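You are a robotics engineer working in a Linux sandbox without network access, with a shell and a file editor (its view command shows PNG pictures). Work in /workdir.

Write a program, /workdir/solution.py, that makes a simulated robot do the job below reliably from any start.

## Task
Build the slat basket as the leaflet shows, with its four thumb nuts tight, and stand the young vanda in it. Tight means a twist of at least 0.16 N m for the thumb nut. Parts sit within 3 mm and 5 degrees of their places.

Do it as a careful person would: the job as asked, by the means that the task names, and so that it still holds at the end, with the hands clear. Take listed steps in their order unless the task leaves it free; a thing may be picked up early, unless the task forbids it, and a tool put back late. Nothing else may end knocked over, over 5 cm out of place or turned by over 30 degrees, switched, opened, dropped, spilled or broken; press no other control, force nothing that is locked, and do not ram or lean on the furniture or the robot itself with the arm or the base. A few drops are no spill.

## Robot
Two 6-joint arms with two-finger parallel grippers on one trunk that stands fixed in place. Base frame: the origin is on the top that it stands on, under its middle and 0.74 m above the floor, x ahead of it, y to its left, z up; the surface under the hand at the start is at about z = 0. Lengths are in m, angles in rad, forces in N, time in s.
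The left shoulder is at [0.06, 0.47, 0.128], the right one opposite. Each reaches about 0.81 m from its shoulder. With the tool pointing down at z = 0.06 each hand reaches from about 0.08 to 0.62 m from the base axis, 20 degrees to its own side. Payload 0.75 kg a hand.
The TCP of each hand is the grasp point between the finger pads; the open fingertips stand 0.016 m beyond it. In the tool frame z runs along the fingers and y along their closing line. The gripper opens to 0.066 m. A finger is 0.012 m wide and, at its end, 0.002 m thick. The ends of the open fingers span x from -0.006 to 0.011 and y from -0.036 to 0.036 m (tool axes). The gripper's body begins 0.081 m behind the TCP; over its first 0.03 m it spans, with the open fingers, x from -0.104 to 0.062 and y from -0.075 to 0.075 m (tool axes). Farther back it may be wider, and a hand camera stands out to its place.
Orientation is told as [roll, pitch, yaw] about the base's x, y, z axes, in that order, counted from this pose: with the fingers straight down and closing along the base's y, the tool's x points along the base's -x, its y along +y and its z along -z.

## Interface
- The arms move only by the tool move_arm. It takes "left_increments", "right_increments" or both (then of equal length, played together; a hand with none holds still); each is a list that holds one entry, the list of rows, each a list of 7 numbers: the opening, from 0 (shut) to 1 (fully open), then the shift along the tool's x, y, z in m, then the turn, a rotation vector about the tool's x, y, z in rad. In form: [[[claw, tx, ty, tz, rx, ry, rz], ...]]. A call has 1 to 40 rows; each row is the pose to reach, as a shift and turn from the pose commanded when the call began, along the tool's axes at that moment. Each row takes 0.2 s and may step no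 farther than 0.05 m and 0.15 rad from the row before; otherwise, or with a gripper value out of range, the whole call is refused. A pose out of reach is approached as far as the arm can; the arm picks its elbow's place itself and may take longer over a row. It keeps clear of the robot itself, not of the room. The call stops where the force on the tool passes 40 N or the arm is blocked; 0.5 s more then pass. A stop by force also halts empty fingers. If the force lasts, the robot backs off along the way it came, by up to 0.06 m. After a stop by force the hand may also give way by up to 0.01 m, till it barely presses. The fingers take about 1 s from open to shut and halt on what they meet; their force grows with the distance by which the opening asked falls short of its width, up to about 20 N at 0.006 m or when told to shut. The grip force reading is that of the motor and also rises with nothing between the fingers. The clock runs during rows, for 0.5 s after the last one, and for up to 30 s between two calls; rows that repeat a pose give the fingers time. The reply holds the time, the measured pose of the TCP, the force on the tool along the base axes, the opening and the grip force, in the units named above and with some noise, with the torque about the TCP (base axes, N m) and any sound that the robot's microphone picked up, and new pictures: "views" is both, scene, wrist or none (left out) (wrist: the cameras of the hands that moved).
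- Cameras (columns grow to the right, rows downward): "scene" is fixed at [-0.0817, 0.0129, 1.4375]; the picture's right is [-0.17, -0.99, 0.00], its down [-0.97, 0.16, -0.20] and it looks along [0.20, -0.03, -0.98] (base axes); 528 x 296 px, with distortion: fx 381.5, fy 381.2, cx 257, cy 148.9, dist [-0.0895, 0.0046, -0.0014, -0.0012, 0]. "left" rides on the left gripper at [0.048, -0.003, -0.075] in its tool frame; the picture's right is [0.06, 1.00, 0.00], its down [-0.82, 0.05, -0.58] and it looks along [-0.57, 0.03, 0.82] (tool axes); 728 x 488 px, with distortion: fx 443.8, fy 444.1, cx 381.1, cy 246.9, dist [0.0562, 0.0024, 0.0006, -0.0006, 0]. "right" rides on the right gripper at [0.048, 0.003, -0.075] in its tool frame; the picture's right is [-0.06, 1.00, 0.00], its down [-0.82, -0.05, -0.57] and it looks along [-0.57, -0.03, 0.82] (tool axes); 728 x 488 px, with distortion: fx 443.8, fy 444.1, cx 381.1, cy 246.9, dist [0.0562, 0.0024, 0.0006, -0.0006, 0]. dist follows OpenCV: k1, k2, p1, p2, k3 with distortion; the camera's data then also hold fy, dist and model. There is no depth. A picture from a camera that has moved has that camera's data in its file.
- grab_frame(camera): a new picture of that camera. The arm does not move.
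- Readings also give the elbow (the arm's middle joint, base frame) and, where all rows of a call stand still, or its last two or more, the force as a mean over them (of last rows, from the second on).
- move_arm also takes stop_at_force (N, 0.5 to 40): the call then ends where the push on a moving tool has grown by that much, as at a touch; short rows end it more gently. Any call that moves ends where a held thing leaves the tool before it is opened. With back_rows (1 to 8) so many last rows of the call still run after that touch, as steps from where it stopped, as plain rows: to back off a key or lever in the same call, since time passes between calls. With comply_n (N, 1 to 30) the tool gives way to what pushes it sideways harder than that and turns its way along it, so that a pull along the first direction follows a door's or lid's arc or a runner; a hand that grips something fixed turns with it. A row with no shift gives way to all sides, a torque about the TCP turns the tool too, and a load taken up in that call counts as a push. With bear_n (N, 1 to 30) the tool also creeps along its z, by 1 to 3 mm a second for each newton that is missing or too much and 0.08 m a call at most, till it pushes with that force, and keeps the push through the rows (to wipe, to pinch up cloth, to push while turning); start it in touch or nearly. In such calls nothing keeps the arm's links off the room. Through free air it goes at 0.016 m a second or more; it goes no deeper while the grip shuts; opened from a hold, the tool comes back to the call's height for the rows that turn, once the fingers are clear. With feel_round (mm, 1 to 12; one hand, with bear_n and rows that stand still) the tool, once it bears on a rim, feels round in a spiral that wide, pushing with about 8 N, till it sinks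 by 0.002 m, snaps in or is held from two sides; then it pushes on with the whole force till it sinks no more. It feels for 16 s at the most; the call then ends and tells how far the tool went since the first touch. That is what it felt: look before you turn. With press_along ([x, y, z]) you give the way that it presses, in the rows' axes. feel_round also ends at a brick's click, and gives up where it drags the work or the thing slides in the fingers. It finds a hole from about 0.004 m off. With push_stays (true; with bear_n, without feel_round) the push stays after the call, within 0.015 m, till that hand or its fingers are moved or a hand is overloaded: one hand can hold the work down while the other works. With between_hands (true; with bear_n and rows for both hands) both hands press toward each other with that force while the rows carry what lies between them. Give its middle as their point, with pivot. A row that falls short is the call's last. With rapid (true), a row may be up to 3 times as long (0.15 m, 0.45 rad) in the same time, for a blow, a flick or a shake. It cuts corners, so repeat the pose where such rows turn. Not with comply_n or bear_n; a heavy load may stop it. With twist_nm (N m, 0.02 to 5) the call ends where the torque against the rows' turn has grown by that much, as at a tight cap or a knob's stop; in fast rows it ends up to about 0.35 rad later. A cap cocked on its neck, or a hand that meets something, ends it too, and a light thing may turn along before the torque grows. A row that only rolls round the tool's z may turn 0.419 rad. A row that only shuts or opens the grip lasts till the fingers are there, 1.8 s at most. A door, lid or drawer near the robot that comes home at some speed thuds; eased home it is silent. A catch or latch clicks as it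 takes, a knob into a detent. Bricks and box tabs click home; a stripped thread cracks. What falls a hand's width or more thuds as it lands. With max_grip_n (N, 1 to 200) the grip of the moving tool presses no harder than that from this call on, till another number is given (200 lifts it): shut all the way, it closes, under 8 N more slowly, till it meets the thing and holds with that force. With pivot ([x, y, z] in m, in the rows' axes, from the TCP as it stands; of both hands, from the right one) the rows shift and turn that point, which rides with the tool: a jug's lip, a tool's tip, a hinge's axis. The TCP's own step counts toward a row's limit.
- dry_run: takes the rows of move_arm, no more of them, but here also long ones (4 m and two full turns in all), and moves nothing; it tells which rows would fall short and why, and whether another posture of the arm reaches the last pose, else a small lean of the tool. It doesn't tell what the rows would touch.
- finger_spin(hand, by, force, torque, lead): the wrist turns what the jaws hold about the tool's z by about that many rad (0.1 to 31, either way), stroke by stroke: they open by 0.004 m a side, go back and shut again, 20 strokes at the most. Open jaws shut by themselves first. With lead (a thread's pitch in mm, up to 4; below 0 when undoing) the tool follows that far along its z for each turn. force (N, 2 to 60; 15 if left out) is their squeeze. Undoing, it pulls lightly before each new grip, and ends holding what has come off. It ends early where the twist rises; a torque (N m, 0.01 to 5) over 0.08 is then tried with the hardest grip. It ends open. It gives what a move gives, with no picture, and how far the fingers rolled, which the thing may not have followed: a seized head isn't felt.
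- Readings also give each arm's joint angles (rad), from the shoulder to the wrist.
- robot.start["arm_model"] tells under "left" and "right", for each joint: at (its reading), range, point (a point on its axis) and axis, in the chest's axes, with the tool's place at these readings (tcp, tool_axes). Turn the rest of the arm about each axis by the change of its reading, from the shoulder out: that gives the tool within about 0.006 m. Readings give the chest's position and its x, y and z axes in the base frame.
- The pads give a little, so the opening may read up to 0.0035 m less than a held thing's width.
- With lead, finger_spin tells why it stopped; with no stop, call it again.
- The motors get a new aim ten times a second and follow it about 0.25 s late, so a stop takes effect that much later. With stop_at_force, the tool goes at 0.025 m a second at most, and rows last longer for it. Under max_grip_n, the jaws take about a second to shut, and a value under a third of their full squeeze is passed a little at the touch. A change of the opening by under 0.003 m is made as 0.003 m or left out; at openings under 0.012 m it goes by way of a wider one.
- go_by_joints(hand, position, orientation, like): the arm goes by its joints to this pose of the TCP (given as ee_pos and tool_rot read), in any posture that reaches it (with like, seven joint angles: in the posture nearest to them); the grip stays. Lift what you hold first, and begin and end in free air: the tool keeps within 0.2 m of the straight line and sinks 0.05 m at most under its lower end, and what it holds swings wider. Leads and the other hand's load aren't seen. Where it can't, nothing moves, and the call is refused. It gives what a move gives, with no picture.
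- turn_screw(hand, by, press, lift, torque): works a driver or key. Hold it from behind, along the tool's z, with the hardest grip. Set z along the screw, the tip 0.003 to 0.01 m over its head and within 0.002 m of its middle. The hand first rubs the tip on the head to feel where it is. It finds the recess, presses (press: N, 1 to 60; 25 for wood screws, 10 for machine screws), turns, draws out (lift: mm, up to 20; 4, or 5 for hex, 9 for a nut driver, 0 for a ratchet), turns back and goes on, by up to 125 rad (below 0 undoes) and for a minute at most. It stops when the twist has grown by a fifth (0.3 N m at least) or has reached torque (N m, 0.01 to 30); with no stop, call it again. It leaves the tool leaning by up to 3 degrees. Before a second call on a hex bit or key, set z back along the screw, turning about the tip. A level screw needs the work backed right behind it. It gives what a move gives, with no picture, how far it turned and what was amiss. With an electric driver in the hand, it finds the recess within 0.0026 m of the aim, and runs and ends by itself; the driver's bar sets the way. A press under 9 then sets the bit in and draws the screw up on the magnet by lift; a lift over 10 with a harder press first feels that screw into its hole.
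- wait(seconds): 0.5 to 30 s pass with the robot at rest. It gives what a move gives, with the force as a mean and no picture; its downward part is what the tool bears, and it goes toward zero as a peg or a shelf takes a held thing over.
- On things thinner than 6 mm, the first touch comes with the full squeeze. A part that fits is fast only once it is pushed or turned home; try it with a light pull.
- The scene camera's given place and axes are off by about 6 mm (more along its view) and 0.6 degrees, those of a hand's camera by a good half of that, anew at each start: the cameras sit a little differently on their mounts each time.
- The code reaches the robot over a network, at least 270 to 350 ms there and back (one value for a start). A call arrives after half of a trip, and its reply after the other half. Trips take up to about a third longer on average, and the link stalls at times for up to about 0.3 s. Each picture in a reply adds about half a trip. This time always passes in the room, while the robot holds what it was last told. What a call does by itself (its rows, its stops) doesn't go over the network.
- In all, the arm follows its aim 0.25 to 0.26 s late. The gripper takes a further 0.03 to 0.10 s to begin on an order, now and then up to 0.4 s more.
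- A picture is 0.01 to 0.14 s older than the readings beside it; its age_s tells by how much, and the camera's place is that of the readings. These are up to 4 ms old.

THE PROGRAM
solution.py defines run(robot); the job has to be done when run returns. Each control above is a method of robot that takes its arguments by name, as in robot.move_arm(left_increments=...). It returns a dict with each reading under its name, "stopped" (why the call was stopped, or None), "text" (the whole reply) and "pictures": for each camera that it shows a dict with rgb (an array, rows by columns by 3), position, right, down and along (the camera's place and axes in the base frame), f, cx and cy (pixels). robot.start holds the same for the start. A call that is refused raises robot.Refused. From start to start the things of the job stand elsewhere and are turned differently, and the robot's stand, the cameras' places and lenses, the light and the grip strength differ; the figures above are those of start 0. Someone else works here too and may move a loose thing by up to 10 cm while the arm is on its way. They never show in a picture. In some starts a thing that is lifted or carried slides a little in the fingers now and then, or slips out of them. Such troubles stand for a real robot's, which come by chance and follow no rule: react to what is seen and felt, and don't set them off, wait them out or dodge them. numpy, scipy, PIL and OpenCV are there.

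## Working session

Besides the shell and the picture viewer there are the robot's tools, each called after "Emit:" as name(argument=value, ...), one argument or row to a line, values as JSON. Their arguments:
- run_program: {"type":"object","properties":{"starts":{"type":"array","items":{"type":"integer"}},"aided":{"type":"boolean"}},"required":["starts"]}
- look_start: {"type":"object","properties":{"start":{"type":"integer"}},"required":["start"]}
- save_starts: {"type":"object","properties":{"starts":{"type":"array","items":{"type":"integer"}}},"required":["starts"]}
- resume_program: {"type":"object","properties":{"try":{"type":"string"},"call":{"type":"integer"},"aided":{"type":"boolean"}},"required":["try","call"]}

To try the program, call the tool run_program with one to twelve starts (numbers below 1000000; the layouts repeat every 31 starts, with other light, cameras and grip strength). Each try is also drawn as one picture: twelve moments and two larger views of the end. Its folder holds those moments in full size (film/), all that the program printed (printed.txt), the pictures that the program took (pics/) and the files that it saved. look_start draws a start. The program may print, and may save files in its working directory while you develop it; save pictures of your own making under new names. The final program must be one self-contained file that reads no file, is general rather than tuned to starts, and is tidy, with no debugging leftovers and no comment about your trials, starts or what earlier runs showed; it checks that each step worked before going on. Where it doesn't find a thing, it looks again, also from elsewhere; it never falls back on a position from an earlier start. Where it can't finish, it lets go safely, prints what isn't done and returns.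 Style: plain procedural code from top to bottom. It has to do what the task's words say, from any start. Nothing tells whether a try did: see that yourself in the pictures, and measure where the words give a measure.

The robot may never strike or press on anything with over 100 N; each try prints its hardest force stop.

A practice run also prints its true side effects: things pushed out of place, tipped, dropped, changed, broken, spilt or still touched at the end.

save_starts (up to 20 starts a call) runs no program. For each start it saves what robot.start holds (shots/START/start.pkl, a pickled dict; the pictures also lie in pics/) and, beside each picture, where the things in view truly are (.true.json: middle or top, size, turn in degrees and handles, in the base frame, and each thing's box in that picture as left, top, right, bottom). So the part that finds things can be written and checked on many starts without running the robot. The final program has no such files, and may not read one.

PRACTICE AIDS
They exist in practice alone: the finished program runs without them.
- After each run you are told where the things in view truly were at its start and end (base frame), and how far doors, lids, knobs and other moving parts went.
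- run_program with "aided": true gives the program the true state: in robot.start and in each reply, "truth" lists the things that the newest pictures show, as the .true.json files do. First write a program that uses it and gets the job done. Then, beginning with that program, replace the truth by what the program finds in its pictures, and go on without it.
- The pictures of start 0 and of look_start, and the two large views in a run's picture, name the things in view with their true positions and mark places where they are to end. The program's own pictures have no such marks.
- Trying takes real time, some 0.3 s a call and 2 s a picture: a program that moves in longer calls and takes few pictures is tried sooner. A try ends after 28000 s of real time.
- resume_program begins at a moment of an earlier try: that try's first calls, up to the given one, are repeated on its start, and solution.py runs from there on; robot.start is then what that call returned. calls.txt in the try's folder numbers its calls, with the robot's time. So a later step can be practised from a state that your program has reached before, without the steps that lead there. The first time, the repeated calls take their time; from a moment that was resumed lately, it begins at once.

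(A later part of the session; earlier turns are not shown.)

View /workdir/tmp/a.png

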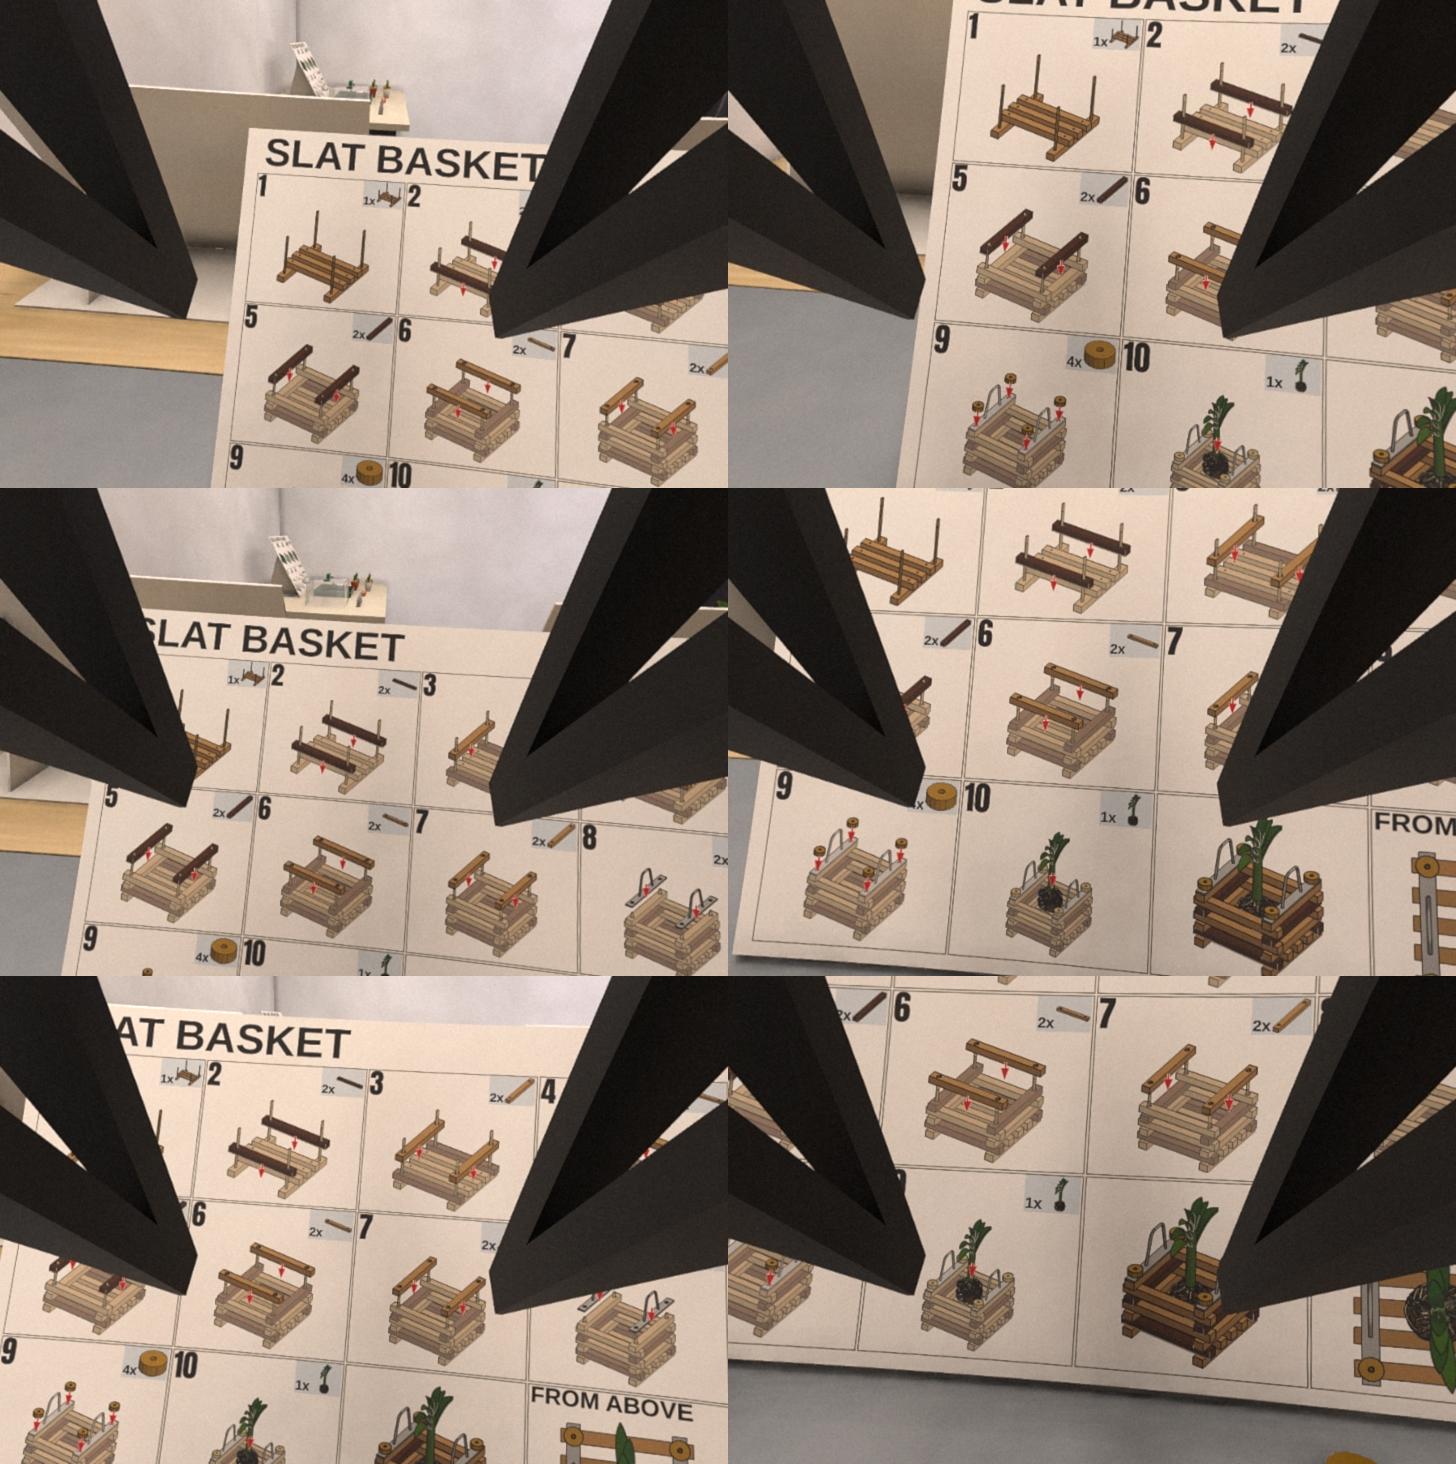

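View /workdir/tmp/b.png

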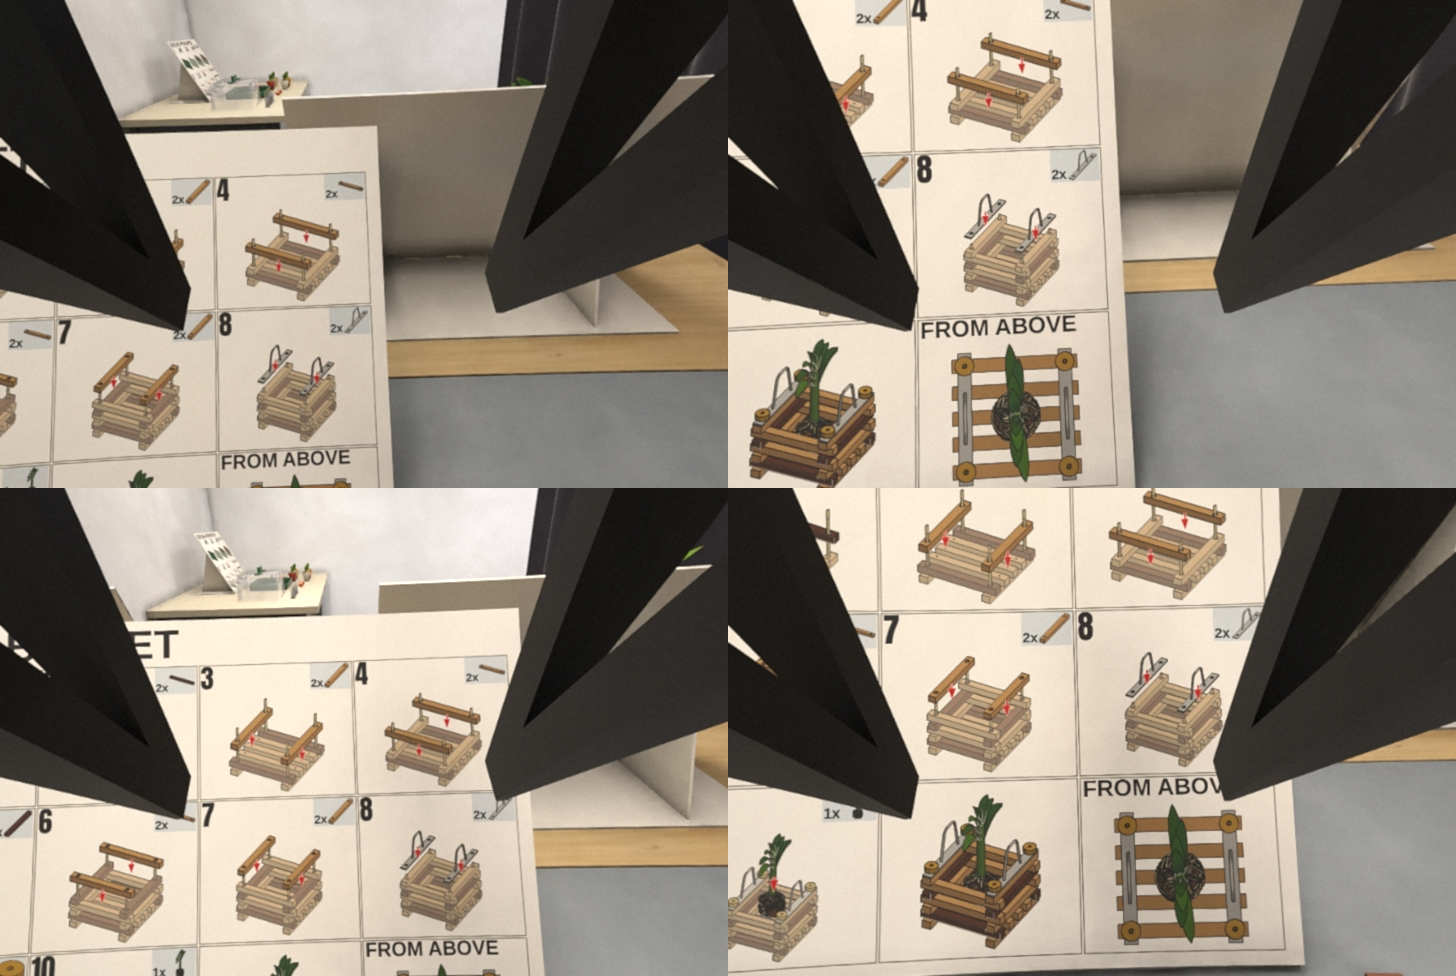

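```bash
mkdir -p /workdir/dev; cd /workdir; cat > dev/ex.py <<'E'
# exploration helpers
import pickle, time, numpy as np
from scipy.spatial.transform import Rotation as Rot
R0=np.diag([-1.,1,-1])
def rot(rpy): return Rot.from_euler('xyz',rpy).as_matrix()@R0
class Ex:
    def __init__(s,robot):
        s.robot=robot; s.log=[]; r=robot.start
        s.cmd={h:(np.array(r[h+'_ee_pos']),rot(r[h+'_tool_rot'])) for h in('left','right')}
        s.g={h:1. for h in s.cmd}
        s.rec('start',r)
    def rec(s,tag,r):
        s.r=r; s.log.append((tag,r)); return r
    def save(s): pickle.dump(s.log,open('log.pkl','wb'))
    def rows(s,h,p,rpy,g,step=.03,hold=0):
        p0,Ra=s.cmd[h]; R=rot(rpy) if len(np.shape(rpy))==1 else rpy
        d=Ra.T@(np.array(p)-p0); w=Rot.from_matrix(Ra.T@R).as_rotvec()
        n=int(max(np.linalg.norm(d)/step,np.linalg.norm(w)/.12))+1
        s.cmd[h]=(np.array(p,float),R)
        return [[g,*(d*min(k,n)/n),*(w*min(k,n)/n)] for k in range(1,n+1+hold)]
    def go(s,h,p,rpy,g=None,views=None,step=.03,hold=0,**kw):
        if g is not None: s.g[h]=g
        kw[h+'_increments']=[s.rows(h,p,rpy,s.g[h],step,hold)]
        if views: kw['views']=views
        t=time.time()
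        r=s.robot.move_arm(**kw)
        e=Rot.from_matrix(rot(r[h+'_tool_rot'])@s.cmd[h][1].T).as_rotvec()
        print(len(s.log),'GO',h,np.round(p,4),'err',np.round((np.array(r[h+'_ee_pos'])-p)*1000,1),np.round(e,3),'F',r[h+'_force'],'w',r[h+'_grip_width'],r['t'],r['stopped'],round(time.time()-t,1),flush=True)
        return s.rec((h,np.array(p),s.cmd[h][1],s.g[h]),r)
    def grab(s,c): return s.rec(('grab',c),s.robot.grab_frame(camera=c))
E
cat > solution.py <<'E'
import sys; sys.path.insert(0,'/workdir/dev')
from ex import *
def run(robot):
    e=Ex(robot); V='wrist'
    e.go('right',[.25,-.3,.3],[0,0,0])
    L='left'
    e.go(L,[.28,.06,.2],[0,0,0],views=V)
    e.go(L,[.25,.03,.16],[0,0,0],views=V)
    e.go(L,[.33,.08,.14],[0,0,0],views=V)
    e.go(L,[.33,.08,.14],[0,0,0],g=.5,hold=3,views=V)
    e.go(L,[.33,.08,.14],[0,0,0],g=.24,hold=3,views=V)
    e.go(L,[.33,.08,.14],[0,0,0],g=0,hold=3,views=V)
    e.go(L,[.33,.10,.16],[0,0,-1.57],g=1,views=V)
    e.go(L,[.28,.06,.14],[0,0,-1.57],views=V)
    e.go(L,[.30,.15,.14],[0,-.5,-1.0],views=V)
    e.go(L,[.30,.2,.12],[0,0,-1.0],views=V)
    e.go(L,[.37,.144,.08],[0,0,0],views=V)
    e.go(L,[.375,.144,.04],[0,0,0],views=V)
    e.go(L,[.27,.216,.1],[0,0,0],views=V)
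    e.go(L,[.25,.216,.05],[0,0,0],views=V)
    e.go(L,[.25,.216,.12],[0,0,0],views=V)
    e.go(L,[.27,.316,.12],[0,0,0],views=V)
    e.go(L,[.288,.27,.1],[0,0,1.4],views=V)
    e.go(L,[.288,.25,.1],[0,-.5,1.4],views=V)
    e.go(L,[.22,.25,.2],[0,0,0],views=V)
    e.go(L,[.2,.12,.2],[0,0,0],views=V)
    H='right'
    e.go(H,[.2,-.1,.3],[0,0,0],views=V)
    e.go(H,[.2,-.12,.2],[0,-.8,1.57],views=V)
    e.go(L,[.2,.12,.2],[0,0,-1.57],views='both')
    e.go(H,[.2,-.2,.3],[0,0,0],views=V)
    e.go(H,[.27,-.41,.3],[0,0,0],views=V)
    e.go(H,[.29,-.41,.26],[0,0,-1.19],views=V)
    e.go(H,[.3,-.26,.24],[0,-.5,-1.57],views=V)
    e.go(H,[.3,-.3,.28],[0,0,-1.57],views=V)
    e.go(H,[.42,-.3,.24],[0,0,-2.5],views=V)
    e.go(H,[.42,-.33,.15],[0,-.4,-2.7],views=V)
    e.save()
E
```

```text
(no output)
```

Emit:
run_program(
  starts=[0],
  aided=true,
)

```text
start 0: the program ran to its end; ended at 74 s after 31 calls; force stops 0; side effects: none; picture: runs/005_start0/film.png
truly, at the start (base frame, m): dark slat middle [0.456, -0.209, 0.007], turned -1.0 degrees; dark slat middle [0.429, -0.162, 0.007], turned -1.0 degrees; pale slat middle [0.45, 0.315, 0.007], turned 154.0 degrees; pale slat middle [0.275, 0.216, 0.007], turned 0.0 degrees; pale slat middle [0.337, -0.1, 0.007], turned -16.0 degrees; pale slat middle [0.263, -0.154, 0.007], turned -1.0 degrees; dark slat middle [0.447, 0.196, 0.007], turned -7.0 degrees; dark slat middle [0.221, 0.398, 0.007], turned -175.0 degrees; pale slat middle [0.107, 0.175, 0.007], turned 157.0 degrees; pale slat middle [0.23, -0.295, 0.007], turned 178.0 degrees; pale slat middle [0.214, -0.197, 0.007], turned -3.0 degrees; pale slat middle [0.24, 0.256, 0.007], turned 1.0 degrees; hanger strap middle [0.288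, 0.316, 0.03], turned -8.0 degrees; hanger strap middle [0.262, -0.249, 0.03], turned 175.0 degrees; young vanda middle [0.295, -0.412, 0.1], turned -68.0 degrees; thumb nut middle [0.375, 0.144, 0.006], turned -80.0 degrees
truly, at the end (base frame, m): dark slat middle [0.456, -0.209, 0.007], turned -1.0 degrees; dark slat middle [0.429, -0.162, 0.007], turned -1.0 degrees; pale slat middle [0.45, 0.315, 0.007], turned 154.0 degrees; pale slat middle [0.275, 0.216, 0.007], turned 0.0 degrees; pale slat middle [0.337, -0.1, 0.007], turned -16.0 degrees; pale slat middle [0.263, -0.154, 0.007], turned -1.0 degrees; dark slat middle [0.447, 0.196, 0.007], turned -7.0 degrees; dark slat middle [0.221, 0.398, 0.007], turned -175.0 degrees; pale slat middle [0.107, 0.175, 0.007], turned 157.0 degrees; pale slat middle [0.23, -0.295, 0.007], turned 178.0 degrees; pale slat middle [0.214, -0.197, 0.007], turned -3.0 degrees; pale slat middle [0.24, 0.256, 0.007], turned 1.0 degrees; hanger strap middle [0.288, 0.316, 0.03], turned -8.0 degrees; hanger strap middle [0.262, -0.249, 0.03], turned 175.0 degrees; young vanda middle [0.295, -0.412, 0.1], turned -68.0 degrees; thumb nut middle [0.375, 0.144, 0.006], turned -80.0 degrees
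9  0.001 -0.007] F [5.5, -6.8, 0.6] w 0.0655 21.0 None 3.3
11 GO left [0.3  0.2  0.12] err [-1.5  0.2  0.7] [-0.004 -0.    -0.   ] F [-6.2, 6.2, -1.6] w 0.0655 23.0 None 2.9
12 GO left [0.37  0.144 0.08 ] err [-1.3  1.   1.5] [-0.003 -0.005 -0.005] F [-7.3, 8.0, -1.4] w 0.0655 25.7 None 4.0
13 GO left [0.375 0.144 0.04 ] err [ 0.4 -2.6  7.1] [-0.009 -0.011 -0.002] F [1.7, -1.9, 3.6] w 0.0655 27.1 None 2.5
14 GO left [0.27  0.216 0.1  ] err [ 2.9 -3.2 -2.2] [-0.001 -0.004 -0.003] F [5.8, -6.4, -1.1] w 0.0655 29.1 None 3.0
15 GO left [0.25  0.216 0.05 ] err [ 2.1 -3.1  6. ] [-0.01  -0.009 -0.003] F [0.8, -0.7, 2.9] w 0.0655 30.6 None 2.9
16 GO left [0.25  0.216 0.12 ] err [-0.4  0.6 -6.3] [ 0.01   0.005 -0.002] F [0.5, -0.7, -5.2] w 0.0655 32.1 None 2.9
17 GO left [0.27  0.316 0.12 ] err [ 0.8 -3.   1.1] [-0.004 -0.002 -0.002] F [6.3, -3.7, 1.3] w 0.0655 33.9 None 2.5
18 GO left [0.288 0.27  0.1  ] err [-2.7  2.1 -0.1] [ 0.001  0.004 -0.002] F [-5.1, 4.8, -0.2] w 0.0655 37.3 None 4.3
19 GO left [0.288 0.25  0.1  ] err [-1.2 -0.2  0.9] [-0.01  -0.    -0.001] F [-3.7, 6.0, -1.7] w 0.0655 39.3 None 3.2
20 GO left [0.22 0.25 0.2 ] err [-0.3  0.2 -5.3] [0.01  0.002 0.002] F [0.0, -1.6, -4.8] w 0.0655 43.0 None 4.5
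21 GO left [0.2  0.12 0.2 ] err [ 0.5  2.7 -0.8] [-0.003 -0.005 -0.002] F [-4.2, 7.3, -4.8] w 0.0655 45.0 None 3.6
22 GO right [ 0.2 -0.1  0.3] err [-0.8 -2.   1.5] [ 0.005 -0.007  0.004] F [-3.0, -9.1, -6.7] w 0.066 47.4 None 4.1
23 GO right [ 0.2  -0.12  0.2 ] err [0.1 0.  2.2] [ 0.003 -0.007  0.003] F [0.6, 3.0, 2.1] w 0.066 51.6 None 6.1
24 GO left [0.2  0.12 0.2 ] err [-0.3  0.8  0.3] [ 0.001 -0.005  0.006] F [-1.7, 6.9, -3.9] w 0.0655 55.4 None 5.9
25 GO right [ 0.2 -0.2  0.3] err [-2.1 -1.7  0.3] [ 0.002 -0.014  0.009] F [-2.4, -6.3, -5.8] w 0.066 59.5 None 5.1
26 GO right [ 0.27 -0.41  0.3 ] err [ 0.1  0.  -0.7] [ 0.012 -0.002 -0.003] F [5.3, 1.3, 4.0] w 0.066 62.1 None 3.5
27 GO right [ 0.29 -0.41  0.26] err [-1.3  0.3  3.1] [ 0.014 -0.01   0.007] F [0.5, -0.3, 4.1] w 0.066 65.1 None 4.6
28 GO right [ 0.3  -0.26  0.24] err [-2.  -1.3  0.7] [0.013 0.003 0.007] F [-4.7, -6.0, -4.0] w 0.066 67.3 None 3.9
29 GO right [ 0.3  -0.3   0.28] err [ 1.4 -0.9 -1.1] [ 0.    -0.004  0.001] F [6.0, 5.2, 4.6] w 0.066 69.4 None 3.1
30 GO right [ 0.42 -0.3   0.24] err [-2.1 -1.5 -0.2] [0.006 0.004 0.004] F [-7.6, -3.7, -4.5] w 0.066 72.0 None 4.2
31 GO right [ 0.42 -0.33  0.15] err [ 0.6 -1.1  0. ] [0.017 0.001 0.012] F [-10.3, -4.3, -3.7] w 0.066 73.8 None 5.4
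```

```bash
cd /workdir; cat > dev/sheet.py <<'E'
import sys,pickle,numpy as np,cv2
def sheet(ims,cols=2,out='/workdir/tmp/a.png',scale=1.,labels=None):
    ims=[cv2.resize(i,None,fx=scale,fy=scale,interpolation=cv2.INTER_AREA if scale<1 else cv2.INTER_CUBIC) if scale!=1 else i.copy() for i in ims]
    h=max(i.shape[0] for i in ims); w=max(i.shape[1] for i in ims); rows=(len(ims)+cols-1)//cols
    W=np.zeros((rows*h,cols*w,3),np.uint8)
    for k,i in enumerate(ims):
        i=np.ascontiguousarray(i)
        if i.ndim==2: i=np.dstack([i]*3)
        if labels: cv2.putText(i,str(labels[k]),(4,16),0,.55,(255,255,0),2)
        W[k//cols*h:k//cols*h+i.shape[0],k%cols*w:k%cols*w+i.shape[1]]=i
    cv2.imwrite(out,W[...,::-1])
if __name__=='__main__':
    L=pickle.load(open(sys.argv[1]+'/log.pkl','rb')); out=sys.argv[2]
    ims=[];lab=[]
    for k in map(int,sys.argv[3:]):
        for c,p in L[k][1]['pictures'].items(): ims.append(p['rgb']); lab.append(f'{k} {c}')
    sheet(ims,2,f'/workdir/tmp/{out}.png',labels=lab)
E
head -12 runs/005_start0/printed.txt; python3 dev/sheet.py runs/005_start0 a 2 3 4 5 6 7;python3 dev/sheet.py runs/005_start0 b 8 9 10 11 12 13; python3 dev/sheet.py runs/005_start0 c 14 15 17 18 19 20; python3 dev/sheet.py runs/005_start0 d 23 24 26 27; python3 dev/sheet.py runs/005_start0 e 28 29 30 31
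```

```text
1 GO right [ 0.25 -0.3   0.3 ] err [3.2 1.3 0. ] [ 0.004 -0.003  0.   ] F [5.2, 4.7, 4.4] w 0.066 2.1 None 2.1
2 GO left [0.28 0.06 0.2 ] err [-1.3  2.1  0.6] [ 0.007 -0.002 -0.003] F [-6.9, 10.8, -5.0] w 0.066 3.7 None 2.8
3 GO left [0.25 0.03 0.16] err [ 0.7 -1.4  4.4] [-0.009 -0.01  -0.005] F [-0.2, -1.5, 4.4] w 0.066 5.1 None 2.5
4 GO left [0.33 0.08 0.14] err [ 1.2  0.3 -3.2] [0.007 0.    0.004] F [6.0, -7.3, 2.2] w 0.066 6.9 None 3.2
5 GO left [0.33 0.08 0.14] err [ 1.   0.4 -3.2] [0.005 0.002 0.002] F [3.9, -4.9, 1.0] w 0.033 9.1 None 2.9
6 GO left [0.33 0.08 0.14] err [ 0.8  0.5 -3.3] [0.007 0.002 0.002] F [3.2, -5.2, 0.9] w 0.016 11.1 None 3.3
7 GO left [0.33 0.08 0.14] err [ 0.8  0.6 -3.2] [0.007 0.002 0.002] F [0.8, -2.6, -0.1] w 0.0 13.1 None 3.3
8 GO left [0.33 0.1  0.16] err [-0.9 -1.1 -7.3] [0.018 0.009 0.001] F [2.6, -3.3, -2.4] w 0.0655 17.0 None 5.5
9 GO left [0.28 0.06 0.14] err [-0.5 -0.3  5.6] [-0.005 -0.007 -0.001] F [-0.7, 1.1, 3.1] w 0.0655 18.6 None 3.1
10 GO left [0.3  0.15 0.14] err [ 0.7 -1.4 -2.8] [ 0.009  0.001 -0.007] F [5.5, -6.8, 0.6] w 0.0655 21.0 None 3.3
11 GO left [0.3  0.2  0.12] err [-1.5  0.2  0.7] [-0.004 -0.    -0.   ] F [-6.2, 6.2, -1.6] w 0.0655 23.0 None 2.9
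12 GO left [0.37  0.144 0.08 ] err [-1.3  1.   1.5] [-0.003 -0.005 -0.005] F [-7.3, 8.0, -1.4] w 0.0655 25.7 None 4.0
```

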